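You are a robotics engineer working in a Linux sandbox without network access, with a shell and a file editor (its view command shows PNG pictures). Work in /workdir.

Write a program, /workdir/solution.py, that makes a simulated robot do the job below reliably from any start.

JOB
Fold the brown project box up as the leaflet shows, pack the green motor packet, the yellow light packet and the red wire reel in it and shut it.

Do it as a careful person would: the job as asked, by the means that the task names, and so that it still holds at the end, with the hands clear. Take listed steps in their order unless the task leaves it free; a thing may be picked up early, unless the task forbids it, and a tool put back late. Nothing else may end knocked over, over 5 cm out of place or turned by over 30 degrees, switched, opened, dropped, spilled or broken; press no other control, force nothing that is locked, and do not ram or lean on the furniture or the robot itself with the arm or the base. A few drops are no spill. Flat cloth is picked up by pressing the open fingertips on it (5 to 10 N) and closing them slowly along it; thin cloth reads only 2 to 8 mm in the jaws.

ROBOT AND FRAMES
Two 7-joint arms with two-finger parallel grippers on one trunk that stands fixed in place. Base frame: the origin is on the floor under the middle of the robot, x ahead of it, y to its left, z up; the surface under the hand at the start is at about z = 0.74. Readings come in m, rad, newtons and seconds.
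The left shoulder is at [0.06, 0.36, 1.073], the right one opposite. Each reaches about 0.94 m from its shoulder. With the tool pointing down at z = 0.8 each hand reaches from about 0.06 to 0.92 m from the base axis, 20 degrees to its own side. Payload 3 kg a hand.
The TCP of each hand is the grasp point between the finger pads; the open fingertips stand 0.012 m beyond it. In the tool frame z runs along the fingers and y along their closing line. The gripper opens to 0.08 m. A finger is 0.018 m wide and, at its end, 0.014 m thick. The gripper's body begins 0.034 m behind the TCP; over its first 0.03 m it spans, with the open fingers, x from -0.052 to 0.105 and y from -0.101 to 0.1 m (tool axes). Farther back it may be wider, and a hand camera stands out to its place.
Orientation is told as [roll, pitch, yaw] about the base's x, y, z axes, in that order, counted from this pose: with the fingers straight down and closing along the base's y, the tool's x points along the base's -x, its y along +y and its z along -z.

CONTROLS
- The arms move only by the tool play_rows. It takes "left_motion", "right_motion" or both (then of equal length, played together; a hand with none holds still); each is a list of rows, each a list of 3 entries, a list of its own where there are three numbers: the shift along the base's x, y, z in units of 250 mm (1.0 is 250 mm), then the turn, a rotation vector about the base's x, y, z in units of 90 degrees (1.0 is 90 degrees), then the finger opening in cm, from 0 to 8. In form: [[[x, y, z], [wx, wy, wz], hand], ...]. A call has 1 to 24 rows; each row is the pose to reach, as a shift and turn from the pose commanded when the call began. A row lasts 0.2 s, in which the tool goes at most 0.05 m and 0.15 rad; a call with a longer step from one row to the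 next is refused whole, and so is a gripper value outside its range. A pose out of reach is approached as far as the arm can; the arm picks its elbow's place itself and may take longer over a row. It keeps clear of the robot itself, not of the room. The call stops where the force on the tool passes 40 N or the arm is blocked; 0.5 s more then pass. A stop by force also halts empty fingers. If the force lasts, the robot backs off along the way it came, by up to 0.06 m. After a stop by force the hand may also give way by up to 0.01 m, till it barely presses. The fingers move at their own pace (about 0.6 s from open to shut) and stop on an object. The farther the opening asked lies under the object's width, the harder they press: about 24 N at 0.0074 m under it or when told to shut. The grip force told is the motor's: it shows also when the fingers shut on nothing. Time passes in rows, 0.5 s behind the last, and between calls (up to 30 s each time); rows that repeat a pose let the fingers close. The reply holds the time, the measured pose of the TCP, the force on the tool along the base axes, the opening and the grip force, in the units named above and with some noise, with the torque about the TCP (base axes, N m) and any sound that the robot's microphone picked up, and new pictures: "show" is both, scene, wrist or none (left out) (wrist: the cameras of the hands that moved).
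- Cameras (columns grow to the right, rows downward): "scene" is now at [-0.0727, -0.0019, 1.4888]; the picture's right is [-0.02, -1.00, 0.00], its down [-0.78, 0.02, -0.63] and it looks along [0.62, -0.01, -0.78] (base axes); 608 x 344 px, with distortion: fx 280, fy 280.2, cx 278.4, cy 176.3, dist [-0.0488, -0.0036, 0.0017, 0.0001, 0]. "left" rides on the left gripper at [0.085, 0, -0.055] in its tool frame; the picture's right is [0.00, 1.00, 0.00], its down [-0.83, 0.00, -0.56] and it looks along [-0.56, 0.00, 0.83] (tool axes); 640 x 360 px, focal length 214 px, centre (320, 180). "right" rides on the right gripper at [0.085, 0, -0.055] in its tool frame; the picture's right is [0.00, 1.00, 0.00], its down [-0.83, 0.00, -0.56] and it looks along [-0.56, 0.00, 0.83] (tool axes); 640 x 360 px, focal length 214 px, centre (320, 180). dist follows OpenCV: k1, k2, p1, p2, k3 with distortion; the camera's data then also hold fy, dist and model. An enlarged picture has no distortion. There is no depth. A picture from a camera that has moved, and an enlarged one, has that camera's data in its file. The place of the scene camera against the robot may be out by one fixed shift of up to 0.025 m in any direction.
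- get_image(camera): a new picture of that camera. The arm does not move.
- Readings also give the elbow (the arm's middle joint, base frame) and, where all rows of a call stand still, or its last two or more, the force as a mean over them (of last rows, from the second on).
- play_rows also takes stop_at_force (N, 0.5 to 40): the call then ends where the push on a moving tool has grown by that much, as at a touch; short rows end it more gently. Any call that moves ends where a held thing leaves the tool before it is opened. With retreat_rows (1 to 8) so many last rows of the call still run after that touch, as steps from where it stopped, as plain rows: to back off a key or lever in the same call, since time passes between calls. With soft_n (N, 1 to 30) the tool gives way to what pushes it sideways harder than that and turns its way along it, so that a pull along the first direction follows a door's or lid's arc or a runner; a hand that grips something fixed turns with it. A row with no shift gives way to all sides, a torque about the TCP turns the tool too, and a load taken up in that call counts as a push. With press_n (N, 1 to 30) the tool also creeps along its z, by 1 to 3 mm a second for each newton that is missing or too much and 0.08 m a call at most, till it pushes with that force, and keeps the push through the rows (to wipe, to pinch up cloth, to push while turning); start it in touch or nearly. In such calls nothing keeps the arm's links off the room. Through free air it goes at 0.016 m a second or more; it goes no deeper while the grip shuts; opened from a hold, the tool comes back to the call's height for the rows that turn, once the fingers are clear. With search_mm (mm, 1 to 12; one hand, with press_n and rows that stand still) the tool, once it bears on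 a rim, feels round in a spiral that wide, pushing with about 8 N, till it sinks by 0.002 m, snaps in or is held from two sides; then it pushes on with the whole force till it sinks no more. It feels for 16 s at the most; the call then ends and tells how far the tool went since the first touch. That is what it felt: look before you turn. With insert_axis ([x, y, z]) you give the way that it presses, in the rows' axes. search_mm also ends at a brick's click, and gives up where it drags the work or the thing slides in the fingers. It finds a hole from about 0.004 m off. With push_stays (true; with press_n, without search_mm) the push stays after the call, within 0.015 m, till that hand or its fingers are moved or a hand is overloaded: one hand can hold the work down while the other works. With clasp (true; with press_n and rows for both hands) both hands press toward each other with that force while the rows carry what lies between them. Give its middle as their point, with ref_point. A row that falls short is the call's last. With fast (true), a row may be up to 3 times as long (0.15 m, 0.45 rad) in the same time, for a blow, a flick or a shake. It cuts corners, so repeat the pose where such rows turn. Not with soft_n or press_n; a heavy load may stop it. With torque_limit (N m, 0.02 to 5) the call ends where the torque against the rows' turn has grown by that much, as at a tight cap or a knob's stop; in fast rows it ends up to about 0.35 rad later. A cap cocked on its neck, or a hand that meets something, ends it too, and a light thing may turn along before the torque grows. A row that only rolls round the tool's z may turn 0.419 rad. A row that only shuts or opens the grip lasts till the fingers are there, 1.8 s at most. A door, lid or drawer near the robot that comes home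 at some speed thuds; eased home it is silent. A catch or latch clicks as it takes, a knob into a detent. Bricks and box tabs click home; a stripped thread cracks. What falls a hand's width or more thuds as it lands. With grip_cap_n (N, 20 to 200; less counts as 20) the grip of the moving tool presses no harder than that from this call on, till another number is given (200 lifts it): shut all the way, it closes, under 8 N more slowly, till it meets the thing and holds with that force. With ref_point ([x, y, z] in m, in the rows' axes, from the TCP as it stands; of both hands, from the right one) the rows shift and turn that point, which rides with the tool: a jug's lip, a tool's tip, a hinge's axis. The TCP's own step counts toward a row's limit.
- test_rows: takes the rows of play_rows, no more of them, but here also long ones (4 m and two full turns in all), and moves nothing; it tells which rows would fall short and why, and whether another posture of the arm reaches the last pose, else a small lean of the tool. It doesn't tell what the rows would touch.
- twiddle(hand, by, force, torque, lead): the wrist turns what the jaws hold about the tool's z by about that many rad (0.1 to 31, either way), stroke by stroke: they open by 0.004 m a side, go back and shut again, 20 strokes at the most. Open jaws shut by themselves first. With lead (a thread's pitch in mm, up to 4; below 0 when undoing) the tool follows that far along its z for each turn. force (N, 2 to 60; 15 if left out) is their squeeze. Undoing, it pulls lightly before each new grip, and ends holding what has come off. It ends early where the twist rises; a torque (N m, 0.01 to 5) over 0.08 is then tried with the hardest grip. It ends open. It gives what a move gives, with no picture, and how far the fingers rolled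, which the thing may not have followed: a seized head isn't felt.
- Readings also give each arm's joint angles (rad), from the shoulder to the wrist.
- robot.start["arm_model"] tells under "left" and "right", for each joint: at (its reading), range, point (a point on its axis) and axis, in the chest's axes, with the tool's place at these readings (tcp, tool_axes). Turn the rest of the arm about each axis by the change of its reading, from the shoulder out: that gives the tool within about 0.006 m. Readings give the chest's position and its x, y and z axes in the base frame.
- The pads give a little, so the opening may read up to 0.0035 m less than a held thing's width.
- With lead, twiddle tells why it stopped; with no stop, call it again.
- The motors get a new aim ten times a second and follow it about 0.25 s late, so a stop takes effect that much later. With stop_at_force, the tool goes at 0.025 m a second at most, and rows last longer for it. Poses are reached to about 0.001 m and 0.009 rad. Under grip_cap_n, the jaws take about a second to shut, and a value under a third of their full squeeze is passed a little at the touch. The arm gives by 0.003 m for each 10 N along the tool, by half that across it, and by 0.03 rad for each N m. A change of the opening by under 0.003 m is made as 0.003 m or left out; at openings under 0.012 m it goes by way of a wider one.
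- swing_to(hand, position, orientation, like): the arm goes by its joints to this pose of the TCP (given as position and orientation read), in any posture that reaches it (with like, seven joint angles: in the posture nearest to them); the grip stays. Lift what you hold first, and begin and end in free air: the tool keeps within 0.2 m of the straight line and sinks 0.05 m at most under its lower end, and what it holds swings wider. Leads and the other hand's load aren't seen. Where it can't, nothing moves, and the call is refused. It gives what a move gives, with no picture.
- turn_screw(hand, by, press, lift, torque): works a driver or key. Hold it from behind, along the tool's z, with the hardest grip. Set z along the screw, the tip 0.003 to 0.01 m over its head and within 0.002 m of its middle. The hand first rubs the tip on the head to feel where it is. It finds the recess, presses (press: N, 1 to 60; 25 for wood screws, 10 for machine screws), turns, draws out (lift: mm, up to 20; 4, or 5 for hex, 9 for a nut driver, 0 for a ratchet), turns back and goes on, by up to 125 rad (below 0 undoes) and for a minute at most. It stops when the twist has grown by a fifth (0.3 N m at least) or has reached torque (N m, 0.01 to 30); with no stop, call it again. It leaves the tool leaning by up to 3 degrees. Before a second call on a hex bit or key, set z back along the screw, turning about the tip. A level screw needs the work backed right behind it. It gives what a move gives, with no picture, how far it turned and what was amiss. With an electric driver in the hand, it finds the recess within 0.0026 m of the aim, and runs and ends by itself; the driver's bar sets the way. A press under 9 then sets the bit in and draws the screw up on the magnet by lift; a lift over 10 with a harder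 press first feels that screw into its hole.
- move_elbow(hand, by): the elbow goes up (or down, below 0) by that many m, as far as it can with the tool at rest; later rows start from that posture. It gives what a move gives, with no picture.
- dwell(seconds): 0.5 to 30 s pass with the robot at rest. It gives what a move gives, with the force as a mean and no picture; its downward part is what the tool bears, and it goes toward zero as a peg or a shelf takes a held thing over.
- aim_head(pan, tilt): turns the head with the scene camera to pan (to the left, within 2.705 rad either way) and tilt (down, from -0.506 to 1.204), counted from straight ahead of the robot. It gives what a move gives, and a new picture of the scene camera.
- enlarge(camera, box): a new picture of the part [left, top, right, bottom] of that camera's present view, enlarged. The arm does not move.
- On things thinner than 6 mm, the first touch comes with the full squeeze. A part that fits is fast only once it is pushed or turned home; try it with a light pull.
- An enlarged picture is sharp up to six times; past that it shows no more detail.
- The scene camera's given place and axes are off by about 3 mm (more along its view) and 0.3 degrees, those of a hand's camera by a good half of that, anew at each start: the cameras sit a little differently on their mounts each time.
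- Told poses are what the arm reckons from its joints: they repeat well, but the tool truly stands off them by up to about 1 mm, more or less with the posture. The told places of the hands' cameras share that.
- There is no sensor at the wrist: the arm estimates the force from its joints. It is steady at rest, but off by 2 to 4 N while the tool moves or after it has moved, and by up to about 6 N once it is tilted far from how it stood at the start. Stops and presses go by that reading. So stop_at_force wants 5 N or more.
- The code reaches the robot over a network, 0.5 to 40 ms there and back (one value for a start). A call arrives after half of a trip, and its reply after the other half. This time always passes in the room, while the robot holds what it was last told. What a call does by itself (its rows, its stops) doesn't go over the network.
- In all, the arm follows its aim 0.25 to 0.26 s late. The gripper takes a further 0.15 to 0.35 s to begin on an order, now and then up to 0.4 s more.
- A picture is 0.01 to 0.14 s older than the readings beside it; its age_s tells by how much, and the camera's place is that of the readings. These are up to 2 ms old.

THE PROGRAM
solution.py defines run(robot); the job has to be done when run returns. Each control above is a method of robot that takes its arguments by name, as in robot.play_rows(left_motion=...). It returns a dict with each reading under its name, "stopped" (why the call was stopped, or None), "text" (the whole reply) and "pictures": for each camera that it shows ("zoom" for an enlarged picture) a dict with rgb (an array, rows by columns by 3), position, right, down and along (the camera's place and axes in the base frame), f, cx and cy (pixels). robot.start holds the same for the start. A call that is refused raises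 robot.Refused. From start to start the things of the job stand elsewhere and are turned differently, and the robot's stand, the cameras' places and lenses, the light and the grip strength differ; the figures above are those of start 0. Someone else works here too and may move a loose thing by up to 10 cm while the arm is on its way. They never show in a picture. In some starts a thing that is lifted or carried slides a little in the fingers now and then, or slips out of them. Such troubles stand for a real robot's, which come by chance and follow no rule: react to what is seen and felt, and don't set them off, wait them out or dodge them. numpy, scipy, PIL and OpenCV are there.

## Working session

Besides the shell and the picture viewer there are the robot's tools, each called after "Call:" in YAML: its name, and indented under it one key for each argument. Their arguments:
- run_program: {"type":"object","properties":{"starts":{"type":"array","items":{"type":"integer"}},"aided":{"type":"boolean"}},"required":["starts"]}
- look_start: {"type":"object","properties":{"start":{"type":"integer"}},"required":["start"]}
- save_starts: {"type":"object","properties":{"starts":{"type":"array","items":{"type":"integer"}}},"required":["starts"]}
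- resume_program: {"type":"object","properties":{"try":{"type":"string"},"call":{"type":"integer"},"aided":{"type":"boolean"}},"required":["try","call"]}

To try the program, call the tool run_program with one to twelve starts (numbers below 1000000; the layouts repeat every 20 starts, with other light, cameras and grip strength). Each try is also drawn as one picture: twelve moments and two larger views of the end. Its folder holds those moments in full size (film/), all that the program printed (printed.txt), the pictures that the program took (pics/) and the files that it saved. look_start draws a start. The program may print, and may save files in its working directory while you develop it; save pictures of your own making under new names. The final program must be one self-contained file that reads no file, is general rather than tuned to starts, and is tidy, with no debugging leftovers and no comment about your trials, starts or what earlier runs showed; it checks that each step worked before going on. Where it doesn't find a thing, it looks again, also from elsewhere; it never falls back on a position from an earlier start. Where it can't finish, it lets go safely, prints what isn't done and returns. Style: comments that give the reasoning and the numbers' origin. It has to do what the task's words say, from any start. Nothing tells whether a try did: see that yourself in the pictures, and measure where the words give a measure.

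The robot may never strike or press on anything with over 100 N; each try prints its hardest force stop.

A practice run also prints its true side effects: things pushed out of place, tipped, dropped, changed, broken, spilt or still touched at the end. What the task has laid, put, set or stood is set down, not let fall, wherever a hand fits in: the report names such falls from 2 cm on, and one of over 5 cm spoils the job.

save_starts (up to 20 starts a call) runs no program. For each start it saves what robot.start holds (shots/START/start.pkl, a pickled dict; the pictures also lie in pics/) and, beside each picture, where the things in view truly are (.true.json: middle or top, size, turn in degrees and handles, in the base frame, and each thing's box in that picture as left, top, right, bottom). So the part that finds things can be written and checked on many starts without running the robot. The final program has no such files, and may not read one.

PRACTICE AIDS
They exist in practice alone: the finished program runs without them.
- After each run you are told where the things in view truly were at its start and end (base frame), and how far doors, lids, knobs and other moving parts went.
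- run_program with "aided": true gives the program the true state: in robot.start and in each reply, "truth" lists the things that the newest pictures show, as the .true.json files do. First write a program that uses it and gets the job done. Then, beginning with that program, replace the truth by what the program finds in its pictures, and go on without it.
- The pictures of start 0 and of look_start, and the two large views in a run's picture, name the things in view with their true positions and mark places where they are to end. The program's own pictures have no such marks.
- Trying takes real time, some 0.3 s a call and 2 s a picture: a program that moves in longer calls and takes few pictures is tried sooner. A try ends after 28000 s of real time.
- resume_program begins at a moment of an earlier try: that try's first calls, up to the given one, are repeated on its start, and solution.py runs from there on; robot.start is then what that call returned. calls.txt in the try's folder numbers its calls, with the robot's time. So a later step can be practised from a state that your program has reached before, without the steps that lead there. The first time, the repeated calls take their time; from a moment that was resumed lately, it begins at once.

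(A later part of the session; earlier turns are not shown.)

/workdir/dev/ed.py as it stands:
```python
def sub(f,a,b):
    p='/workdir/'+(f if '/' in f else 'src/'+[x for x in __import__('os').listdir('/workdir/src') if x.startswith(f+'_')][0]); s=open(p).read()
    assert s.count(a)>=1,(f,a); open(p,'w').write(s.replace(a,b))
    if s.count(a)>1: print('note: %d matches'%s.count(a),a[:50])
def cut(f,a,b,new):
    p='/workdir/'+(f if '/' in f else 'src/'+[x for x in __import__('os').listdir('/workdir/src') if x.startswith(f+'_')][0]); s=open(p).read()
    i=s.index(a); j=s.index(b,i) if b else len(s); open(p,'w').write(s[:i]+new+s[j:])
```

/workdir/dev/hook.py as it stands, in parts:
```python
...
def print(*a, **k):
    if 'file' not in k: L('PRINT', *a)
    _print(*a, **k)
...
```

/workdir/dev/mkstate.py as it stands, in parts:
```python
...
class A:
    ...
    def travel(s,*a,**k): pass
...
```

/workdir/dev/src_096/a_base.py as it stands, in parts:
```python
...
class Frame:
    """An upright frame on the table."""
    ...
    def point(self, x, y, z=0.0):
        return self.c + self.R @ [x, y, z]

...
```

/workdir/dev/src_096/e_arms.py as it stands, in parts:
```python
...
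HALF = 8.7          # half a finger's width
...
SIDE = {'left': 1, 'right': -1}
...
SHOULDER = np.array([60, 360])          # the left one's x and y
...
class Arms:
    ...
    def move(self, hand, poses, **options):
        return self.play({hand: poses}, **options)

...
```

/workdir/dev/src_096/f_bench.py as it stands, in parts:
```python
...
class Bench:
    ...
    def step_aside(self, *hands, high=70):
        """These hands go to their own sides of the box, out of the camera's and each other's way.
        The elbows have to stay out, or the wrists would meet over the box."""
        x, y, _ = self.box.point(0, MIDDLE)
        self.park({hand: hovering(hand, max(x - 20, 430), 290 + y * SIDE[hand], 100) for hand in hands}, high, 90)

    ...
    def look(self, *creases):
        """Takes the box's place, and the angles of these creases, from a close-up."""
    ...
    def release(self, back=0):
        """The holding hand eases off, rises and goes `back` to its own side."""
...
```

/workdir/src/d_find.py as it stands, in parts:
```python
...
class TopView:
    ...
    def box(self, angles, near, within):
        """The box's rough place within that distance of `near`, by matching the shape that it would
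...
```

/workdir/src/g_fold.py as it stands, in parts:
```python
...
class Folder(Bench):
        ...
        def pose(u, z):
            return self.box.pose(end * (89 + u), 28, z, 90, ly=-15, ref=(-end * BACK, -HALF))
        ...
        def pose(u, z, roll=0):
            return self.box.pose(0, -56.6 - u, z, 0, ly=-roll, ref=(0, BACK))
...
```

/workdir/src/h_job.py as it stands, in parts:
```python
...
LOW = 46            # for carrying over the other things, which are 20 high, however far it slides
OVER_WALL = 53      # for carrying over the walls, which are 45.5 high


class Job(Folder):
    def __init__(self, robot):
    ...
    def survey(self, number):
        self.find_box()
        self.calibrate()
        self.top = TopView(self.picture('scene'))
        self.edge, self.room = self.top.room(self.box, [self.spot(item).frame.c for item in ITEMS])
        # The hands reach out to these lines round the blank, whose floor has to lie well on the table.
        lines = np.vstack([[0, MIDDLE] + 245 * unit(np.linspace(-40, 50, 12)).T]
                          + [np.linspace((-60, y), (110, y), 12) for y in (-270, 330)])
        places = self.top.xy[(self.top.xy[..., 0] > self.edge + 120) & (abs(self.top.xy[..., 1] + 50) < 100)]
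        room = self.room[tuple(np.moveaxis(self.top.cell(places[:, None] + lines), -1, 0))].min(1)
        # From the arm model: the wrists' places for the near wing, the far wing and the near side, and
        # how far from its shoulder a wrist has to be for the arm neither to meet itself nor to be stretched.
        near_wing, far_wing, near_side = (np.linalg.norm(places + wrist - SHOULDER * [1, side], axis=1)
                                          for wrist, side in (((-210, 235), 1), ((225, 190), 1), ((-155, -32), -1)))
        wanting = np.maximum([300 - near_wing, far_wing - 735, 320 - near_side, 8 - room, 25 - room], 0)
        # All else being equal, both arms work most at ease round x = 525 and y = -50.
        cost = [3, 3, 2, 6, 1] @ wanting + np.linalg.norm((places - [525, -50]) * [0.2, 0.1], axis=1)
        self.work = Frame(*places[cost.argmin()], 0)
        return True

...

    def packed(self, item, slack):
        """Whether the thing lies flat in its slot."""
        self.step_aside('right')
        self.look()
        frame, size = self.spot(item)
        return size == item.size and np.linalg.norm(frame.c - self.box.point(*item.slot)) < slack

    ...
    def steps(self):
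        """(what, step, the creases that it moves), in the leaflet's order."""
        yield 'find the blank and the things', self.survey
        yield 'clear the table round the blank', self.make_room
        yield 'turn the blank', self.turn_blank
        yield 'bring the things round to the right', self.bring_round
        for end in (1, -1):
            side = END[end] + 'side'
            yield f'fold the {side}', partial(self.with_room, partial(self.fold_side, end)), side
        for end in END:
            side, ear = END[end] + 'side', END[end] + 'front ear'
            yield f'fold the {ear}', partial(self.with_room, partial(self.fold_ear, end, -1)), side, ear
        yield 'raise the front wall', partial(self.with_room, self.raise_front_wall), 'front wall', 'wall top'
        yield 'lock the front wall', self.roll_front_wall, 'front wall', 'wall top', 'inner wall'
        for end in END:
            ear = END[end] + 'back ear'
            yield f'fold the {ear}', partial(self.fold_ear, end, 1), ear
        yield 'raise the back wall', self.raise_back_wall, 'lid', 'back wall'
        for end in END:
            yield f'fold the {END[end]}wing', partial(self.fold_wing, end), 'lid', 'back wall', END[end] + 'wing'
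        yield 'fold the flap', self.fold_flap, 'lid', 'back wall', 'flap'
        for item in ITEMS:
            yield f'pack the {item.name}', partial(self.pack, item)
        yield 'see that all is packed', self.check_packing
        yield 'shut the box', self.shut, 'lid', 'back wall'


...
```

```bash
cd /workdir && cat > /tmp/e.py <<'E'
exec(open('/workdir/dev/ed.py').read())
sub('h',"""OVER_WALL = 53      # for carrying over the walls, which are 45.5 high
""","""OVER_WALL = 53      # for carrying over the walls, which are 45.5 high
# From the arm model: the wrists' places in the box frame for the three folds that ask most of the arms.
NEAR_WING, FAR_WING, NEAR_SIDE = (-210, 235), (225, 190), (-155, -32)
""")
sub('h',"""        # From the arm model: the wrists' places for the near wing, the far wing and the near side, and
        # how far from its shoulder a wrist has to be for the arm neither to meet itself nor to be stretched.
        near_wing, far_wing, near_side = (np.linalg.norm(places + wrist - SHOULDER * [1, side], axis=1)
                                          for wrist, side in (((-210, 235), 1), ((225, 190), 1), ((-155, -32), -1)))
""","""        # A wrist has to be so far from its shoulder that the arm neither meets itself nor is stretched.
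        near_wing, far_wing, near_side = (np.linalg.norm(places + wrist - SHOULDER * [1, side], axis=1)
                                          for wrist, side in ((NEAR_WING, 1), (FAR_WING, 1), (NEAR_SIDE, -1)))
""")
sub('h',"""    def packed(self, item, slack):""","""    def draw_right(self, number):
        \"\"\"Close to the robot, no one place suits both arms: the left wrist meets its shoulder at 275 mm. So, with
        the right hand's folds done, that hand draws the box its way, by the inside of the front wall at Y = -48.5.\"\"\"
        def wanting():
            x, y = self.box.point(*NEAR_WING)[:2] - SHOULDER
            return y + np.sqrt(max(305 ** 2 - x ** 2, 0))

        def hook(y, z):
            return self.box.pose(0, y, z, 90, 80, ref=(0, -HALF))
        by = wanting()
        if by > 18:
            self.release()
            self.look()
            self.arms.travel(62, right=hook(-38, 12))
            self.arms.move('right', [hook(-48.5 - y, 12) for y in np.linspace(-4, by, 3 + int(by / 4))]
                           + [hook(-42 - by, z) for z in (12, 62)])
            self.box = Frame(*self.box.point(0, -by)[:2], self.box.yaw)
            self.step_aside('right')
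            self.look()
        return wanting() <= 18

    def packed(self, item, slack):""")
sub('h',"""        yield 'lock the front wall', self.roll_front_wall, 'front wall', 'wall top', 'inner wall'
""","""        yield 'lock the front wall', self.roll_front_wall, 'front wall', 'wall top', 'inner wall'
        yield "bring the box within the left arm's reach", self.draw_right
""")
E
python3 /tmp/e.py; awk 'length>120{print FILENAME":"FNR": "length}' src/*; python3 - <<'E'
import numpy as np
for c in [(412,-96),(452,-124),(460,-120),(468,-104),(480,-92),(488,-84),(500,-68),(516,-52),(524,-52),(552,8),(472,-116),(520,-60)]:
    x,y=np.add(c,(-210,235))-(60,360); print(c, round(np.hypot(x,y)), round(y+np.sqrt(max(305**2-x*x,0))))
E
ls runs/107_start2119 | grep state; grep -n 'play_rows\|swing' runs/107_start2119/calls.txt | sed -n 1,3p; grep '==' runs/107_start2119/log.txt
```

```text
(412, -96) 263 49
(452, -124) 308 -4
(460, -120) 310 -6
(468, -104) 303 3
(480, -92) 302 4
(488, -84) 302 4
(500, -68) 300 7
(516, -52) 303 3
(524, -52) 310 -8
(552, 8) 305 -1
(472, -116) 314 -12
(520, -60) 311 -10
state_000_find_the_blank_and_the_things.b64
state_024_clear_the_table_round_the_blank.b64
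state_057_turn_the_blank.b64
state_078_bring_the_things_round_to_the_right.b64
state_161_fold_the_far_side.b64
state_179_fold_the_near_side.b64
state_193_fold_the_near_front_ear.b64
state_206_fold_the_far_front_ear.b64
state_219_raise_the_front_wall.b64
state_238_lock_the_front_wall.b64
state_253_fold_the_near_back_ear.b64
state_264_fold_the_far_back_ear.b64
state_271_raise_the_back_wall.b64
state_281_fold_the_near_wing.b64
1:1 4.0 s play_rows
8:8 8.0 s play_rows
12:12 13.0 s play_rows
#0 t0 == find the blank and the things 
#24 t23 == clear the table round the blank 
#57 t68 == turn the blank 
#78 t110 == bring the things round to the right 
#161 t234 == fold the far side 
#179 t274 == fold the near side 
#193 t310 == fold the near front ear 
#206 t337 == fold the far front ear 
#219 t363 == raise the front wall 
#238 t409 == lock the front wall 
#253 t440 == fold the near back ear 
#264 t465 == fold the far back ear 
#271 t486 == raise the back wall 
#281 t519 == fold the near wing 
```

```bash
cd /workdir && cat > /tmp/e.py <<'E'
exec(open('/workdir/dev/ed.py').read())
cut('h',"    def draw_right(self, number):","    def packed(self, item, slack):",'''    def draw_right(self, number):
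        """Close to the robot no one place suits both arms: 275 mm from its shoulder, the left wrist meets that. So
        once the right hand's folds are done, it draws the box its way by the front wall's inside, at Y = -48.5."""
        def wrist():
            return self.box.point(*NEAR_WING)[:2] - SHOULDER

        def hook(y, z):
            return self.box.pose(0, y, z, 90, 80, ref=(0, -HALF))
        x, y = wrist()
        if np.hypot(x, y) < 290:
            by = y + np.sqrt(305 ** 2 - x ** 2)
            self.release()
            self.step_aside(*SIDE)
            self.look()
            self.arms.travel(62, right=hook(-38, 12))
            self.arms.move('right', [hook(-48.5 - y, 12) for y in np.linspace(-4, by, 3 + int(by / 4))]
                           + [hook(-42 - by, z) for z in (12, 62)])
            self.box = Frame(*self.box.point(0, -by)[:2], self.box.yaw)
            self.step_aside('right')
            self.look()
        return np.linalg.norm(wrist()) >= 290

''')
E
python3 /tmp/e.py; awk 'length>120{print FILENAME":"FNR": "length}' src/*; dev/build
```

```text
1743 lines
```

Call:
run_program:
  starts: [2119,2139,2159,2106,2108,2109,2112,2113,2115,2117,2118,2130]
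  aided: true

```text
start 2119: the program ran to its end; ended at 886 s after 478 calls; force stops 0; side effects: none; picture: runs/109_start2119/film.png
truly, at the start (base frame, m): brown project box middle [0.478, 0.084, 0.741], turned 110.0 degrees; green motor packet middle [0.38, 0.276, 0.75], turned 41.0 degrees; brown project box inside top [0.476, 0.083, 0.743], turned 110.0 degrees; yellow light packet middle [0.567, 0.345, 0.749], turned -97.0 degrees; red wire reel middle [0.452, -0.148, 0.75], turned 160.0 degrees; box leaflet middle [0.781, 0.015, 0.873], turned -104.0 degrees; brown project box left front ear middle [0.59, 0.007, 0.741], turned to -0.0 degrees (shut 90.0, open 0.0); brown project box left side middle [0.515, -0.02, 0.741], turned to 0.0 degrees (shut 90.0, open 0.0); brown project box right side middle [0.44, 0.188, 0.741], turned to 0.0 degrees (shut 90.0, open 0.0); brown project box left back ear middle [0.442, -0.046, 0.741], turned to 0.0 degrees (shut 90.0, open 0.0); brown project box right front ear middle [0.516, 0.215, 0.741], turned to -0.0 degrees (shut 90.0, open 0.0); brown project box right back ear middle [0.367, 0.162, 0.741], turned to 0.0 degrees (shut 90.0, open 0.0); brown project box front wall middle [0.551, 0.11, 0.741], turned to -0.0 degrees (shut 90.0, open 0.0); brown project box wall top middle [0.575, 0.119, 0.741], turned to -0.0 degrees (shut 90.0, open 0.0); brown project box inner wall middle [0.598, 0.127, 0.741], turned to -0.0 degrees (shut 90.0, open 0.0); brown project box left lid wing middle [0.366, -0.062, 0.741], turned to 0.0 degrees (shut 90.0, open 0.0)
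truly, at the end (base frame, m): brown project box middle [0.412, -0.146, 0.741], turned 1.0 degrees; yellow light packet middle [0.376, -0.16, 0.752], turned -88.0 degrees; brown project box wall top middle [0.413, -0.199, 0.784], turned to 94.9 degrees (shut 90.0, open 0.0); brown project box front wall middle [0.413, -0.203, 0.763], turned to 89.4 degrees (shut 90.0, open 0.0); brown project box inner wall middle [0.413, -0.195, 0.763], turned to 84.1 degrees (shut 90.0, open 0.0); brown project box lid flap middle [0.413, -0.191, 0.767], turned to 86.2 degrees (shut 90.0, open 0.0); deck spacer middle [0.486, 0.62, 0.766], turned 90.0 degrees; brass thumb nut middle [0.426, 0.62, 0.754], turned 90.0 degrees; brown project box lid middle [0.412, -0.139, 0.784], turned to 93.1 degrees (shut 90.0, open 0.0); rover battery middle [0.366, 0.627, 0.755], turned -90.0 degrees; brown project box right lid wing middle [0.495, -0.139, 0.769], turned to 97.4 degrees (shut 90.0, open 0.0); brown project box right side middle [0.501, -0.144, 0.763], turned to 90.5 degrees (shut 90.0, open 0.0); deck spacer middle [0.486, 0.67, 0.766], turned 90.0 degrees; brass thumb nut middle [0.426, 0.67, 0.754], turned 90.0 degrees; brown project box left lid wing middle [0.329, -0.143, 0.769], turned to 95.1 degrees (shut 90.0, open 0.0); brown project box left side middle [0.324, -0.147, 0.763], turned to 91.5 degrees (shut 90.0, open 0.0)
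truly, parts that move: brown project box left front ear turns from 90 (shut) to 0 (open) degrees: -0 at the start, -33.2 to 156.2 on the way, 89.6 at the end; brown project box left side turns from 90 (shut) to 0 (open) degrees: 0 at the start, -0.3 to 149.7 on the way, 91.5 at the end; brown project box right side turns from 90 (shut) to 0 (open) degrees: 0 at the start, 0 to 148.9 on the way, 90.5 at the end; brown project box left back ear turns from 90 (shut) to 0 (open) degrees: 0 at the start, -33.8 to 158.3 on the way, 89.4 at the end; brown project box right front ear turns from 90 (shut) to 0 (open) degrees: -0 at the start, -29.6 to 155.1 on the way, 89.6 at the end; brown project box right back ear turns from 90 (shut) to 0 (open) degrees: 0 at the start, -30.3 to 155.8 on the way, 89.3 at the end; brown project box front wall turns from 90 (shut) to 0 (open) degrees: -0 at the start, -0 to 90.6 on the way, 89.4 at the end; brown project box wall top turns from 90 (shut) to 0 (open) degrees: -0 at the start, -0.7 to 98.1 on the way, 94.9 at the end
While trying to clear the table round the blank: the fingers missed the green motor packet.

start 2139: the program ran to its end; ended at 924 s after 481 calls; force stops 0; side effects: none; picture: runs/109_start2139/film.png
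truly, at the start (base frame, m): brown project box middle [0.478, 0.084, 0.741], turned 110.0 degrees; green motor packet middle [0.38, 0.276, 0.75], turned 41.0 degrees; brown project box inside top [0.476, 0.083, 0.743], turned 110.0 degrees; yellow light packet middle [0.567, 0.345, 0.749], turned -97.0 degrees; red wire reel middle [0.452, -0.148, 0.75], turned 160.0 degrees; box leaflet middle [0.781, 0.015, 0.873], turned -104.0 degrees; brown project box left front ear middle [0.59, 0.007, 0.741], turned to -0.0 degrees (shut 90.0, open 0.0); brown project box left side middle [0.515, -0.02, 0.741], turned to 0.0 degrees (shut 90.0, open 0.0); brown project box right front ear middle [0.516, 0.215, 0.741], turned to -0.0 degrees (shut 90.0, open 0.0); brown project box left back ear middle [0.442, -0.046, 0.741], turned to 0.0 degrees (shut 90.0, open 0.0); deck spacer middle [0.486, 0.62, 0.766], turned 90.0 degrees; brown project box right side middle [0.44, 0.188, 0.741], turned to 0.0 degrees (shut 90.0, open 0.0); brown project box left lid wing middle [0.366, -0.062, 0.741], turned to 0.0 degrees (shut 90.0, open 0.0); brown project box front wall middle [0.551, 0.11, 0.741], turned to -0.0 degrees (shut 90.0, open 0.0); brown project box inner wall middle [0.598, 0.127, 0.741], turned to -0.0 degrees (shut 90.0, open 0.0); brown project box wall top middle [0.575, 0.119, 0.741], turned to -0.0 degrees (shut 90.0, open 0.0)
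truly, at the end (base frame, m): brown project box middle [0.407, -0.145, 0.741], turned -1.0 degrees; brown project box inside top [0.407, -0.143, 0.743], turned -1.0 degrees; yellow light packet middle [0.369, -0.154, 0.752], turned -91.0 degrees; brown project box wall top middle [0.406, -0.199, 0.785], turned to 87.7 degrees (shut 90.0, open 0.0); brown project box front wall middle [0.406, -0.202, 0.763], turned to 89.4 degrees (shut 90.0, open 0.0); brown project box inner wall middle [0.407, -0.195, 0.764], turned to 92.9 degrees (shut 90.0, open 0.0); brown project box lid flap middle [0.407, -0.191, 0.767], turned to 85.0 degrees (shut 90.0, open 0.0); deck spacer middle [0.486, 0.62, 0.766], turned 90.0 degrees; brass thumb nut middle [0.426, 0.62, 0.754], turned 90.0 degrees; brown project box lid middle [0.407, -0.138, 0.785], turned to 92.9 degrees (shut 90.0, open 0.0); rover battery middle [0.366, 0.627, 0.755], turned -90.0 degrees; brown project box right lid wing middle [0.491, -0.142, 0.769], turned to 94.6 degrees (shut 90.0, open 0.0); brown project box right side middle [0.496, -0.146, 0.763], turned to 90.5 degrees (shut 90.0, open 0.0); deck spacer middle [0.486, 0.67, 0.766], turned 90.0 degrees; brass thumb nut middle [0.426, 0.67, 0.754], turned 90.0 degrees; brown project box left lid wing middle [0.325, -0.139, 0.769], turned to 96.4 degrees (shut 90.0, open 0.0)
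truly, parts that move: brown project box left front ear turns from 90 (shut) to 0 (open) degrees: -0 at the start, -33.3 to 157.9 on the way, 89.6 at the end; brown project box left side turns from 90 (shut) to 0 (open) degrees: 0 at the start, 0 to 149.7 on the way, 90.9 at the end; brown project box right front ear turns from 90 (shut) to 0 (open) degrees: -0 at the start, -38.5 to 155.1 on the way, 89.6 at the end; brown project box left back ear turns from 90 (shut) to 0 (open) degrees: 0 at the start, -33.8 to 155.5 on the way, 89.4 at the end; brown project box right side turns from 90 (shut) to 0 (open) degrees: 0 at the start, 0 to 151.1 on the way, 90.5 at the end; brown project box left lid wing turns from 90 (shut) to 0 (open) degrees: 0 at the start, 0 to 163 on the way, 96.4 at the end; brown project box front wall turns from 90 (shut) to 0 (open) degrees: -0 at the start, -0 to 90.6 on the way, 89.4 at the end; brown project box inner wall turns from 90 (shut) to 0 (open) degrees: -0 at the start, -0.4 to 108.5 on the way, 92.9 at the end
Not yet able to fold the far wing.

start 2159: the program ran to its end; ended at 929 s after 503 calls; force stops 1, the hardest at 40 N; side effects: none; picture: runs/109_start2159/film.png
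truly, at the start (base frame, m): brown project box middle [0.478, 0.084, 0.741], turned 110.0 degrees; green motor packet middle [0.38, 0.276, 0.75], turned 41.0 degrees; brown project box inside top [0.476, 0.083, 0.743], turned 110.0 degrees; yellow light packet middle [0.567, 0.345, 0.749], turned -97.0 degrees; red wire reel middle [0.452, -0.148, 0.75], turned 160.0 degrees; box leaflet middle [0.781, 0.015, 0.873], turned -104.0 degrees; brown project box left front ear middle [0.59, 0.007, 0.741], turned to -0.0 degrees (shut 90.0, open 0.0); brown project box left side middle [0.515, -0.02, 0.741], turned to 0.0 degrees (shut 90.0, open 0.0); brown project box right front ear middle [0.516, 0.215, 0.741], turned to -0.0 degrees (shut 90.0, open 0.0); brown project box right side middle [0.44, 0.188, 0.741], turned to 0.0 degrees (shut 90.0, open 0.0); brown project box left back ear middle [0.442, -0.046, 0.741], turned to 0.0 degrees (shut 90.0, open 0.0); deck spacer middle [0.486, 0.62, 0.766], turned 90.0 degrees; brass thumb nut middle [0.426, 0.62, 0.754], turned 90.0 degrees; brown project box right back ear middle [0.367, 0.162, 0.741], turned to 0.0 degrees (shut 90.0, open 0.0); rover battery middle [0.366, 0.627, 0.755], turned -90.0 degrees; brown project box front wall middle [0.551, 0.11, 0.741], turned to -0.0 degrees (shut 90.0, open 0.0)
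truly, at the end (base frame, m): brown project box middle [0.412, -0.146, 0.741], turned 1.0 degrees; green motor packet middle [0.451, -0.158, 0.753], turned -89.0 degrees; brown project box inside top [0.412, -0.144, 0.743], turned 1.0 degrees; yellow light packet middle [0.376, -0.158, 0.752], turned -88.0 degrees; red wire reel middle [0.413, -0.113, 0.753], turned 116.0 degrees; brown project box wall top middle [0.413, -0.2, 0.784], turned to 91.6 degrees (shut 90.0, open 0.0); brown project box front wall middle [0.413, -0.203, 0.763], turned to 89.3 degrees (shut 90.0, open 0.0); brown project box inner wall middle [0.413, -0.196, 0.763], turned to 87.5 degrees (shut 90.0, open 0.0); brown project box lid flap middle [0.413, -0.191, 0.767], turned to 86.4 degrees (shut 90.0, open 0.0); deck spacer middle [0.486, 0.62, 0.766], turned 90.0 degrees; brass thumb nut middle [0.426, 0.62, 0.754], turned 90.0 degrees; brown project box lid middle [0.412, -0.139, 0.784], turned to 93.0 degrees (shut 90.0, open 0.0); rover battery middle [0.366, 0.627, 0.755], turned -90.0 degrees; brown project box right lid wing middle [0.495, -0.14, 0.769], turned to 96.5 degrees (shut 90.0, open 0.0); brown project box right side middle [0.501, -0.144, 0.763], turned to 90.0 degrees (shut 90.0, open 0.0); deck spacer middle [0.486, 0.67, 0.766], turned 90.0 degrees
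truly, parts that move: brown project box left front ear turns from 90 (shut) to 0 (open) degrees: -0 at the start, -30 to 155.7 on the way, 89.6 at the end; brown project box left side turns from 90 (shut) to 0 (open) degrees: 0 at the start, -0.1 to 148.9 on the way, 91.5 at the end; brown project box right front ear turns from 90 (shut) to 0 (open) degrees: -0 at the start, -29.3 to 155.3 on the way, 89.5 at the end; brown project box right side turns from 90 (shut) to 0 (open) degrees: 0 at the start, 0 to 148.8 on the way, 90 at the end; brown project box left back ear turns from 90 (shut) to 0 (open) degrees: 0 at the start, -30.6 to 155.8 on the way, 89.4 at the end; brown project box right back ear turns from 90 (shut) to 0 (open) degrees: 0 at the start, -30 to 156.3 on the way, 89.3 at the end; brown project box front wall turns from 90 (shut) to 0 (open) degrees: -0 at the start, -0.1 to 90.6 on the way, 89.3 at the end; brown project box left lid wing turns from 90 (shut) to 0 (open) degrees: 0 at the start, 0 to 162.8 on the way, 96.2 at the end
While trying to fold the near front ear: stopped in row 8 (right hand): the arm was blocked (arm near the robot's body); the commanded pose is now the measured one.
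While trying to raise the back wall: stopped in row 7 (left hand): the force on the tool passed its limit at 40 N (the readings are from after the stop); the commanded pose is now the measured one.

start 2106: the program ran to its end; ended at 839 s after 450 calls; force stops 0; side effects: none; picture: runs/109_start2106/film.png
truly, at the start (base frame, m): brown project box middle [0.409, -0.048, 0.741], turned -77.0 degrees; green motor packet middle [0.38, 0.144, 0.75], turned 142.0 degrees; brown project box inside top [0.41, -0.048, 0.743], turned -77.0 degrees; yellow light packet middle [0.569, 0.176, 0.749], turned 58.0 degrees; red wire reel middle [0.586, -0.206, 0.75], turned 71.0 degrees; box leaflet middle [0.839, -0.12, 0.873], turned -104.0 degrees; brown project box right lid wing middle [0.581, -0.111, 0.741], turned to 0.0 degrees (shut 90.0, open 0.0); brown project box right back ear middle [0.509, -0.138, 0.741], turned to 0.0 degrees (shut 90.0, open 0.0); brown project box left lid wing middle [0.536, 0.084, 0.741], turned to 0.0 degrees (shut 90.0, open 0.0); brown project box right side middle [0.433, -0.156, 0.741], turned to 0.0 degrees (shut 90.0, open 0.0); brown project box left back ear middle [0.46, 0.077, 0.741], turned to 0.0 degrees (shut 90.0, open 0.0); deck spacer middle [0.486, 0.52, 0.766], turned 90.0 degrees; brown project box lid middle [0.556, -0.014, 0.741], turned to -0.0 degrees (shut 90.0, open 0.0); brown project box lid flap middle [0.623, 0.001, 0.741], turned to 0.0 degrees (shut 90.0, open 0.0); brown project box back wall middle [0.485, -0.031, 0.741], turned to -0.0 degrees (shut 90.0, open 0.0); brass thumb nut middle [0.426, 0.52, 0.754], turned 90.0 degrees
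truly, at the end (base frame, m): brown project box middle [0.488, -0.087, 0.741], turned 0.0 degrees; green motor packet middle [0.525, -0.1, 0.753], turned 90.0 degrees; brown project box inside top [0.488, -0.086, 0.743], turned 0.0 degrees; yellow light packet middle [0.45, -0.1, 0.752], turned 90.0 degrees; red wire reel middle [0.487, -0.055, 0.753], turned 26.0 degrees; deck spacer middle [0.486, 0.52, 0.766], turned 90.0 degrees; brass thumb nut middle [0.426, 0.52, 0.754], turned 90.0 degrees; rover battery middle [0.366, 0.527, 0.755], turned -90.0 degrees; deck spacer middle [0.486, 0.57, 0.766], turned 90.0 degrees; brass thumb nut middle [0.426, 0.57, 0.754], turned 90.0 degrees; rover parts board middle [0.421, 0.595, 0.752], turned -90.0 degrees; rover battery middle [0.366, 0.595, 0.755], turned -90.0 degrees; brown project box wall top middle [0.488, -0.141, 0.785], turned to 86.9 degrees (shut 90.0, open 0.0); brown project box front wall middle [0.488, -0.144, 0.763], turned to 89.3 degrees (shut 90.0, open 0.0); rover deck middle [0.606, 0.606, 0.763], turned 0.0 degrees; brown project box inner wall middle [0.488, -0.137, 0.764], turned to 92.4 degrees (shut 90.0, open 0.0)
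truly, parts that move: brown project box right lid wing turns from 90 (shut) to 0 (open) degrees: 0 at the start, -0.2 to 160 on the way, 94.6 at the end; brown project box right back ear turns from 90 (shut) to 0 (open) degrees: 0 at the start, -30.6 to 156.3 on the way, 89.4 at the end; brown project box left lid wing turns from 90 (shut) to 0 (open) degrees: 0 at the start, -0.1 to 161.3 on the way, 95.3 at the end; brown project box right side turns from 90 (shut) to 0 (open) degrees: 0 at the start, 0 to 149 on the way, 91.5 at the end; brown project box left back ear turns from 90 (shut) to 0 (open) degrees: 0 at the start, -28.1 to 155.6 on the way, 89.4 at the end; brown project box lid turns from 90 (shut) to 0 (open) degrees: -0 at the start, -0 to 92.8 on the way, 92.8 at the end; brown project box lid flap turns from 90 (shut) to 0 (open) degrees: 0 at the start, 0 to 93.4 on the way, 86.3 at the end; brown project box back wall turns from 90 (shut) to 0 (open) degrees: -0 at the start, -0.4 to 90.6 on the way, 86.5 at the end

start 2108: the program ran to its end; ended at 813 s after 430 calls; force stops 0; side effects: none; picture: runs/109_start2108/film.png
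truly, at the start (base frame, m): brown project box middle [0.605, -0.054, 0.741], turned 90.0 degrees; green motor packet middle [0.36, 0.096, 0.75], turned 10.0 degrees; brown project box inside top [0.603, -0.054, 0.743], turned 90.0 degrees; yellow light packet middle [0.485, 0.291, 0.749], turned -142.0 degrees; red wire reel middle [0.48, -0.232, 0.75], turned 27.0 degrees; brown project box left side middle [0.605, -0.165, 0.741], turned to 0.0 degrees (shut 90.0, open 0.0); brown project box left back ear middle [0.527, -0.165, 0.741], turned to 0.0 degrees (shut 90.0, open 0.0); brown project box left front ear middle [0.685, -0.165, 0.741], turned to -0.0 degrees (shut 90.0, open 0.0); brown project box left lid wing middle [0.451, -0.154, 0.741], turned to 0.0 degrees (shut 90.0, open 0.0); brown project box back wall middle [0.527, -0.054, 0.741], turned to -0.0 degrees (shut 90.0, open 0.0); brown project box front wall middle [0.683, -0.055, 0.741], turned to -0.0 degrees (shut 90.0, open 0.0); brown project box wall top middle [0.708, -0.055, 0.741], turned to -0.0 degrees (shut 90.0, open 0.0); brown project box inner wall middle [0.733, -0.055, 0.741], turned to 0.0 degrees (shut 90.0, open 0.0); brown project box lid middle [0.454, -0.054, 0.741], turned to -0.0 degrees (shut 90.0, open 0.0); brown project box right back ear middle [0.528, 0.056, 0.741], turned to 0.0 degrees (shut 90.0, open 0.0); brown project box right lid wing middle [0.452, 0.046, 0.741], turned to 0.0 degrees (shut 90.0, open 0.0)
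truly, at the end (base frame, m): brown project box middle [0.523, -0.052, 0.741], turned 1.0 degrees; yellow light packet middle [0.487, -0.066, 0.752], turned 91.0 degrees; deck spacer middle [0.486, 0.52, 0.766], turned 90.0 degrees; brass thumb nut middle [0.426, 0.52, 0.754], turned 90.0 degrees; rover battery middle [0.366, 0.527, 0.755], turned -90.0 degrees; deck spacer middle [0.486, 0.57, 0.766], turned 90.0 degrees; brass thumb nut middle [0.426, 0.57, 0.754], turned 90.0 degrees; rover parts board middle [0.421, 0.595, 0.752], turned -90.0 degrees; rover battery middle [0.366, 0.595, 0.755], turned -90.0 degrees; rover deck middle [0.606, 0.606, 0.763], turned 0.0 degrees; deck rest middle [0.606, 0.605, 0.748], turned -90.0 degrees; brown project box wall top middle [0.524, -0.106, 0.784], turned to 92.6 degrees (shut 90.0, open 0.0); brown project box front wall middle [0.524, -0.109, 0.763], turned to 89.3 degrees (shut 90.0, open 0.0); brown project box inner wall middle [0.524, -0.102, 0.763], turned to 86.4 degrees (shut 90.0, open 0.0); brown project box lid flap middle [0.524, -0.098, 0.767], turned to 86.3 degrees (shut 90.0, open 0.0); brown project box left side middle [0.435, -0.054, 0.763], turned to 91.0 degrees (shut 90.0, open 0.0)
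truly, parts that move: brown project box left side turns from 90 (shut) to 0 (open) degrees: 0 at the start, -0.3 to 149.2 on the way, 91 at the end; brown project box left back ear turns from 90 (shut) to 0 (open) degrees: 0 at the start, -31.5 to 155.1 on the way, 89.4 at the end; brown project box left front ear turns from 90 (shut) to 0 (open) degrees: -0 at the start, -30.9 to 155.8 on the way, 89.6 at the end; brown project box left lid wing turns from 90 (shut) to 0 (open) degrees: 0 at the start, -0.1 to 161.6 on the way, 95.4 at the end; brown project box back wall turns from 90 (shut) to 0 (open) degrees: -0 at the start, -0.3 to 90.6 on the way, 86.6 at the end; brown project box front wall turns from 90 (shut) to 0 (open) degrees: -0 at the start, -0 to 90.6 on the way, 89.3 at the end; brown project box wall top turns from 90 (shut) to 0 (open) degrees: -0 at the start, -0.7 to 97.6 on the way, 92.6 at the end; brown project box inner wall turns from 90 (shut) to 0 (open) degrees: 0 at the start, -0.4 to 107.3 on the way, 86.4 at the end

start 2109: the program ran to its end; ended at 806 s after 418 calls; force stops 0; side effects: none; picture: runs/109_start2109/film.png
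truly, at the start (base frame, m): brown project box middle [0.623, -0.005, 0.741], turned 48.0 degrees; green motor packet middle [0.579, 0.338, 0.75], turned -173.0 degrees; brown project box inside top [0.621, -0.004, 0.743], turned 48.0 degrees; yellow light packet middle [0.697, 0.211, 0.749], turned -85.0 degrees; red wire reel middle [0.441, -0.157, 0.75], turned 62.0 degrees; brown project box right lid wing middle [0.574, 0.171, 0.741], turned to 0.0 degrees (shut 90.0, open 0.0); brown project box lid flap middle [0.458, 0.141, 0.741], turned to 0.0 degrees (shut 90.0, open 0.0); brown project box lid middle [0.509, 0.095, 0.741], turned to -0.0 degrees (shut 90.0, open 0.0); brown project box right back ear middle [0.638, 0.129, 0.741], turned to 0.0 degrees (shut 90.0, open 0.0); brown project box back wall middle [0.564, 0.047, 0.741], turned to -0.0 degrees (shut 90.0, open 0.0); brown project box left lid wing middle [0.441, 0.022, 0.741], turned to 0.0 degrees (shut 90.0, open 0.0); brown project box right side middle [0.696, 0.077, 0.741], turned to 0.0 degrees (shut 90.0, open 0.0); brown project box inner wall middle [0.718, -0.09, 0.741], turned to 0.0 degrees (shut 90.0, open 0.0); brown project box left front ear middle [0.609, -0.141, 0.741], turned to -0.0 degrees (shut 90.0, open 0.0); brown project box wall top middle [0.7, -0.074, 0.741], turned to -0.0 degrees (shut 90.0, open 0.0); box leaflet middle [0.914, -0.088, 0.873], turned -88.0 degrees
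truly, at the end (base frame, m): brown project box middle [0.524, -0.054, 0.741], turned 1.0 degrees; green motor packet middle [0.562, -0.067, 0.753], turned 91.0 degrees; yellow light packet middle [0.489, -0.068, 0.752], turned -89.0 degrees; rover battery middle [0.466, 0.527, 0.755], turned -90.0 degrees; brass thumb nut middle [0.526, 0.52, 0.754], turned 90.0 degrees; deck spacer middle [0.586, 0.52, 0.766], turned 90.0 degrees; brass thumb nut middle [0.526, 0.57, 0.754], turned 90.0 degrees; rover battery middle [0.466, 0.595, 0.755], turned -90.0 degrees; deck spacer middle [0.586, 0.57, 0.766], turned 90.0 degrees; rover parts board middle [0.521, 0.595, 0.752], turned -90.0 degrees; brown project box wall top middle [0.525, -0.108, 0.784], turned to 94.9 degrees (shut 90.0, open 0.0); brown project box front wall middle [0.525, -0.111, 0.763], turned to 89.4 degrees (shut 90.0, open 0.0); brown project box inner wall middle [0.525, -0.104, 0.763], turned to 84.1 degrees (shut 90.0, open 0.0); brown project box lid flap middle [0.525, -0.099, 0.767], turned to 86.2 degrees (shut 90.0, open 0.0); brown project box right front ear middle [0.587, -0.106, 0.763], turned to 89.6 degrees (shut 90.0, open 0.0); rover deck middle [0.706, 0.606, 0.763], turned 0.0 degrees
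truly, parts that move: brown project box right lid wing turns from 90 (shut) to 0 (open) degrees: 0 at the start, -0.1 to 164.6 on the way, 96.5 at the end; brown project box lid flap turns from 90 (shut) to 0 (open) degrees: 0 at the start, -0.1 to 95.9 on the way, 86.2 at the end; brown project box lid turns from 90 (shut) to 0 (open) degrees: -0 at the start, -0 to 93.2 on the way, 93.1 at the end; brown project box right back ear turns from 90 (shut) to 0 (open) degrees: 0 at the start, -28.1 to 156.4 on the way, 89.3 at the end; brown project box back wall turns from 90 (shut) to 0 (open) degrees: -0 at the start, -0.3 to 90.6 on the way, 86.6 at the end; brown project box left lid wing turns from 90 (shut) to 0 (open) degrees: 0 at the start, -0.2 to 163.9 on the way, 96.9 at the end; brown project box right side turns from 90 (shut) to 0 (open) degrees: 0 at the start, 0 to 148.3 on the way, 90.3 at the end; brown project box inner wall turns from 90 (shut) to 0 (open) degrees: 0 at the start, -0.1 to 107.7 on the way, 84.1 at the end

start 2112: the program ran to its end; ended at 857 s after 460 calls; force stops 0; side effects: none; picture: runs/109_start2112/film.png
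truly, at the start (base frame, m): brown project box middle [0.451, 0.11, 0.741], turned -84.0 degrees; green motor packet middle [0.377, 0.332, 0.75], turned 10.0 degrees; brown project box inside top [0.453, 0.11, 0.743], turned -84.0 degrees; yellow light packet middle [0.587, 0.305, 0.749], turned -114.0 degrees; red wire reel middle [0.46, -0.102, 0.75], turned 112.0 degrees; brown project box right back ear middle [0.54, 0.008, 0.741], turned to 0.0 degrees (shut 90.0, open 0.0); brown project box right lid wing middle [0.614, 0.026, 0.741], turned to 0.0 degrees (shut 90.0, open 0.0); brown project box right side middle [0.462, -0.001, 0.741], turned to 0.0 degrees (shut 90.0, open 0.0); brown project box lid middle [0.602, 0.125, 0.741], turned to -0.0 degrees (shut 90.0, open 0.0); brown project box back wall middle [0.529, 0.117, 0.741], turned to -0.0 degrees (shut 90.0, open 0.0); box leaflet middle [0.832, -0.059, 0.873], turned -91.0 degrees; brown project box lid flap middle [0.67, 0.132, 0.741], turned to 0.0 degrees (shut 90.0, open 0.0); deck spacer middle [0.486, 0.62, 0.766], turned 90.0 degrees; brown project box right front ear middle [0.383, -0.009, 0.741], turned to -0.0 degrees (shut 90.0, open 0.0); brass thumb nut middle [0.426, 0.62, 0.754], turned 90.0 degrees; deck spacer middle [0.486, 0.67, 0.766], turned 90.0 degrees
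truly, at the end (base frame, m): brown project box middle [0.464, -0.106, 0.741], turned 0.0 degrees; yellow light packet middle [0.428, -0.117, 0.752], turned -90.0 degrees; deck spacer middle [0.486, 0.62, 0.766], turned 90.0 degrees; brown project box wall top middle [0.465, -0.16, 0.784], turned to 92.8 degrees (shut 90.0, open 0.0); brass thumb nut middle [0.426, 0.62, 0.754], turned 90.0 degrees; brown project box front wall middle [0.465, -0.163, 0.763], turned to 89.3 degrees (shut 90.0, open 0.0); brown project box inner wall middle [0.465, -0.156, 0.763], turned to 86.2 degrees (shut 90.0, open 0.0); brown project box lid flap middle [0.465, -0.151, 0.767], turned to 86.3 degrees (shut 90.0, open 0.0); rover battery middle [0.366, 0.627, 0.755], turned -90.0 degrees; brown project box right front ear middle [0.527, -0.159, 0.763], turned to 89.5 degrees (shut 90.0, open 0.0); deck spacer middle [0.486, 0.67, 0.766], turned 90.0 degrees; brass thumb nut middle [0.426, 0.67, 0.754], turned 90.0 degrees; brown project box lid middle [0.464, -0.099, 0.784], turned to 93.1 degrees (shut 90.0, open 0.0); brown project box left lid wing middle [0.382, -0.102, 0.769], turned to 96.6 degrees (shut 90.0, open 0.0); brown project box left side middle [0.376, -0.107, 0.763], turned to 91.5 degrees (shut 90.0, open 0.0); brown project box right lid wing middle [0.547, -0.101, 0.769], turned to 95.3 degrees (shut 90.0, open 0.0)
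truly, parts that move: brown project box right back ear turns from 90 (shut) to 0 (open) degrees: 0 at the start, -29.4 to 157.8 on the way, 89.3 at the end; brown project box right lid wing turns from 90 (shut) to 0 (open) degrees: 0 at the start, -0.1 to 161.3 on the way, 95.3 at the end; brown project box right side turns from 90 (shut) to 0 (open) degrees: 0 at the start, 0 to 148.6 on the way, 90.1 at the end; brown project box lid turns from 90 (shut) to 0 (open) degrees: -0 at the start, -0 to 93.1 on the way, 93.1 at the end; brown project box back wall turns from 90 (shut) to 0 (open) degrees: -0 at the start, -0.6 to 90.6 on the way, 86.6 at the end; brown project box lid flap turns from 90 (shut) to 0 (open) degrees: 0 at the start, -0.4 to 96.4 on the way, 86.3 at the end; brown project box right front ear turns from 90 (shut) to 0 (open) degrees: -0 at the start, -28.7 to 157.1 on the way, 89.5 at the end; brown project box left side turns from 90 (shut) to 0 (open) degrees: 0 at the start, 0 to 149.7 on the way, 91.5 at the end

start 2113: the program ran to its end; ended at 825 s after 448 calls; force stops 0; side effects: none; picture: runs/109_start2113/film.png
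truly, at the start (base frame, m): brown project box middle [0.618, -0.073, 0.741], turned -113.0 degrees; green motor packet middle [0.517, 0.216, 0.75], turned 1.0 degrees; brown project box inside top [0.619, -0.074, 0.743], turned -113.0 degrees; yellow light packet middle [0.687, 0.155, 0.749], turned -54.0 degrees; red wire reel middle [0.437, -0.214, 0.75], turned -43.0 degrees; brown project box right front ear middle [0.5, -0.142, 0.741], turned to -0.0 degrees (shut 90.0, open 0.0); brown project box right side middle [0.574, -0.175, 0.741], turned to 0.0 degrees (shut 90.0, open 0.0); brown project box front wall middle [0.546, -0.042, 0.741], turned to -0.0 degrees (shut 90.0, open 0.0); brown project box right back ear middle [0.645, -0.205, 0.741], turned to 0.0 degrees (shut 90.0, open 0.0); brown project box wall top middle [0.523, -0.032, 0.741], turned to -0.0 degrees (shut 90.0, open 0.0); brown project box inner wall middle [0.501, -0.022, 0.741], turned to 0.0 degrees (shut 90.0, open 0.0); brown project box back wall middle [0.689, -0.104, 0.741], turned to -0.0 degrees (shut 90.0, open 0.0); brown project box right lid wing middle [0.719, -0.226, 0.741], turned to 0.0 degrees (shut 90.0, open 0.0); brass thumb nut middle [0.526, 0.47, 0.754], turned 90.0 degrees; rover battery middle [0.466, 0.477, 0.755], turned -90.0 degrees; deck spacer middle [0.586, 0.47, 0.766], turned 90.0 degrees
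truly, at the end (base frame, m): brown project box middle [0.52, -0.052, 0.741], turned 2.0 degrees; green motor packet middle [0.558, -0.064, 0.753], turned -87.0 degrees; yellow light packet middle [0.483, -0.067, 0.752], turned -88.0 degrees; rover battery middle [0.466, 0.477, 0.755], turned -90.0 degrees; brass thumb nut middle [0.526, 0.47, 0.754], turned 90.0 degrees; deck spacer middle [0.586, 0.47, 0.766], turned 90.0 degrees; brass thumb nut middle [0.526, 0.52, 0.754], turned 90.0 degrees; rover battery middle [0.466, 0.545, 0.755], turned -90.0 degrees; deck spacer middle [0.586, 0.52, 0.766], turned 90.0 degrees; rover parts board middle [0.521, 0.545, 0.752], turned -90.0 degrees; brown project box wall top middle [0.522, -0.106, 0.785], turned to 86.8 degrees (shut 90.0, open 0.0); brown project box front wall middle [0.522, -0.109, 0.763], turned to 89.4 degrees (shut 90.0, open 0.0); rover deck middle [0.706, 0.556, 0.763], turned 0.0 degrees; brown project box inner wall middle [0.522, -0.102, 0.764], turned to 93.8 degrees (shut 90.0, open 0.0); brown project box lid flap middle [0.521, -0.098, 0.767], turned to 85.0 degrees (shut 90.0, open 0.0); deck rest middle [0.706, 0.555, 0.748], turned -90.0 degrees
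truly, parts that move: brown project box right front ear turns from 90 (shut) to 0 (open) degrees: -0 at the start, -27.8 to 155.3 on the way, 89.6 at the end; brown project box right side turns from 90 (shut) to 0 (open) degrees: 0 at the start, 0 to 148.2 on the way, 90.8 at the end; brown project box front wall turns from 90 (shut) to 0 (open) degrees: -0 at the start, -0 to 90.7 on the way, 89.4 at the end; brown project box right back ear turns from 90 (shut) to 0 (open) degrees: 0 at the start, -27.8 to 156.2 on the way, 89.4 at the end; brown project box wall top turns from 90 (shut) to 0 (open) degrees: -0 at the start, -0.4 to 98.2 on the way, 86.8 at the end; brown project box inner wall turns from 90 (shut) to 0 (open) degrees: 0 at the start, -0.1 to 105.2 on the way, 93.8 at the end; brown project box back wall turns from 90 (shut) to 0 (open) degrees: -0 at the start, -0.6 to 90.6 on the way, 86.7 at the end; brown project box right lid wing turns from 90 (shut) to 0 (open) degrees: 0 at the start, -0.3 to 161.4 on the way, 94.5 at the end

start 2115: the program ran to its end; ended at 875 s after 469 calls; force stops 1, the hardest at 40 N; side effects: none; picture: runs/109_start2115/film.png
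truly, at the start (base frame, m): brown project box middle [0.458, 0.009, 0.741], turned -110.0 degrees; green motor packet middle [0.381, 0.21, 0.75], turned -85.0 degrees; brown project box inside top [0.46, 0.008, 0.743], turned -110.0 degrees; yellow light packet middle [0.577, 0.191, 0.749], turned 176.0 degrees; red wire reel middle [0.366, -0.164, 0.75], turned -106.0 degrees; brown project box left front ear middle [0.421, 0.14, 0.741], turned to -0.0 degrees (shut 90.0, open 0.0); brown project box left side middle [0.496, 0.113, 0.741], turned to 0.0 degrees (shut 90.0, open 0.0); brown project box right back ear middle [0.493, -0.122, 0.741], turned to 0.0 degrees (shut 90.0, open 0.0); brown project box right lid wing middle [0.568, -0.138, 0.741], turned to 0.0 degrees (shut 90.0, open 0.0); brown project box right side middle [0.42, -0.095, 0.741], turned to 0.0 degrees (shut 90.0, open 0.0); brown project box left back ear middle [0.569, 0.086, 0.741], turned to 0.0 degrees (shut 90.0, open 0.0); brown project box back wall middle [0.531, -0.018, 0.741], turned to -0.0 degrees (shut 90.0, open 0.0); brown project box lid middle [0.6, -0.043, 0.741], turned to -0.0 degrees (shut 90.0, open 0.0); brown project box front wall middle [0.384, 0.036, 0.741], turned to -0.0 degrees (shut 90.0, open 0.0); brown project box wall top middle [0.361, 0.044, 0.741], turned to -0.0 degrees (shut 90.0, open 0.0); brown project box inner wall middle [0.338, 0.053, 0.741], turned to 0.0 degrees (shut 90.0, open 0.0)
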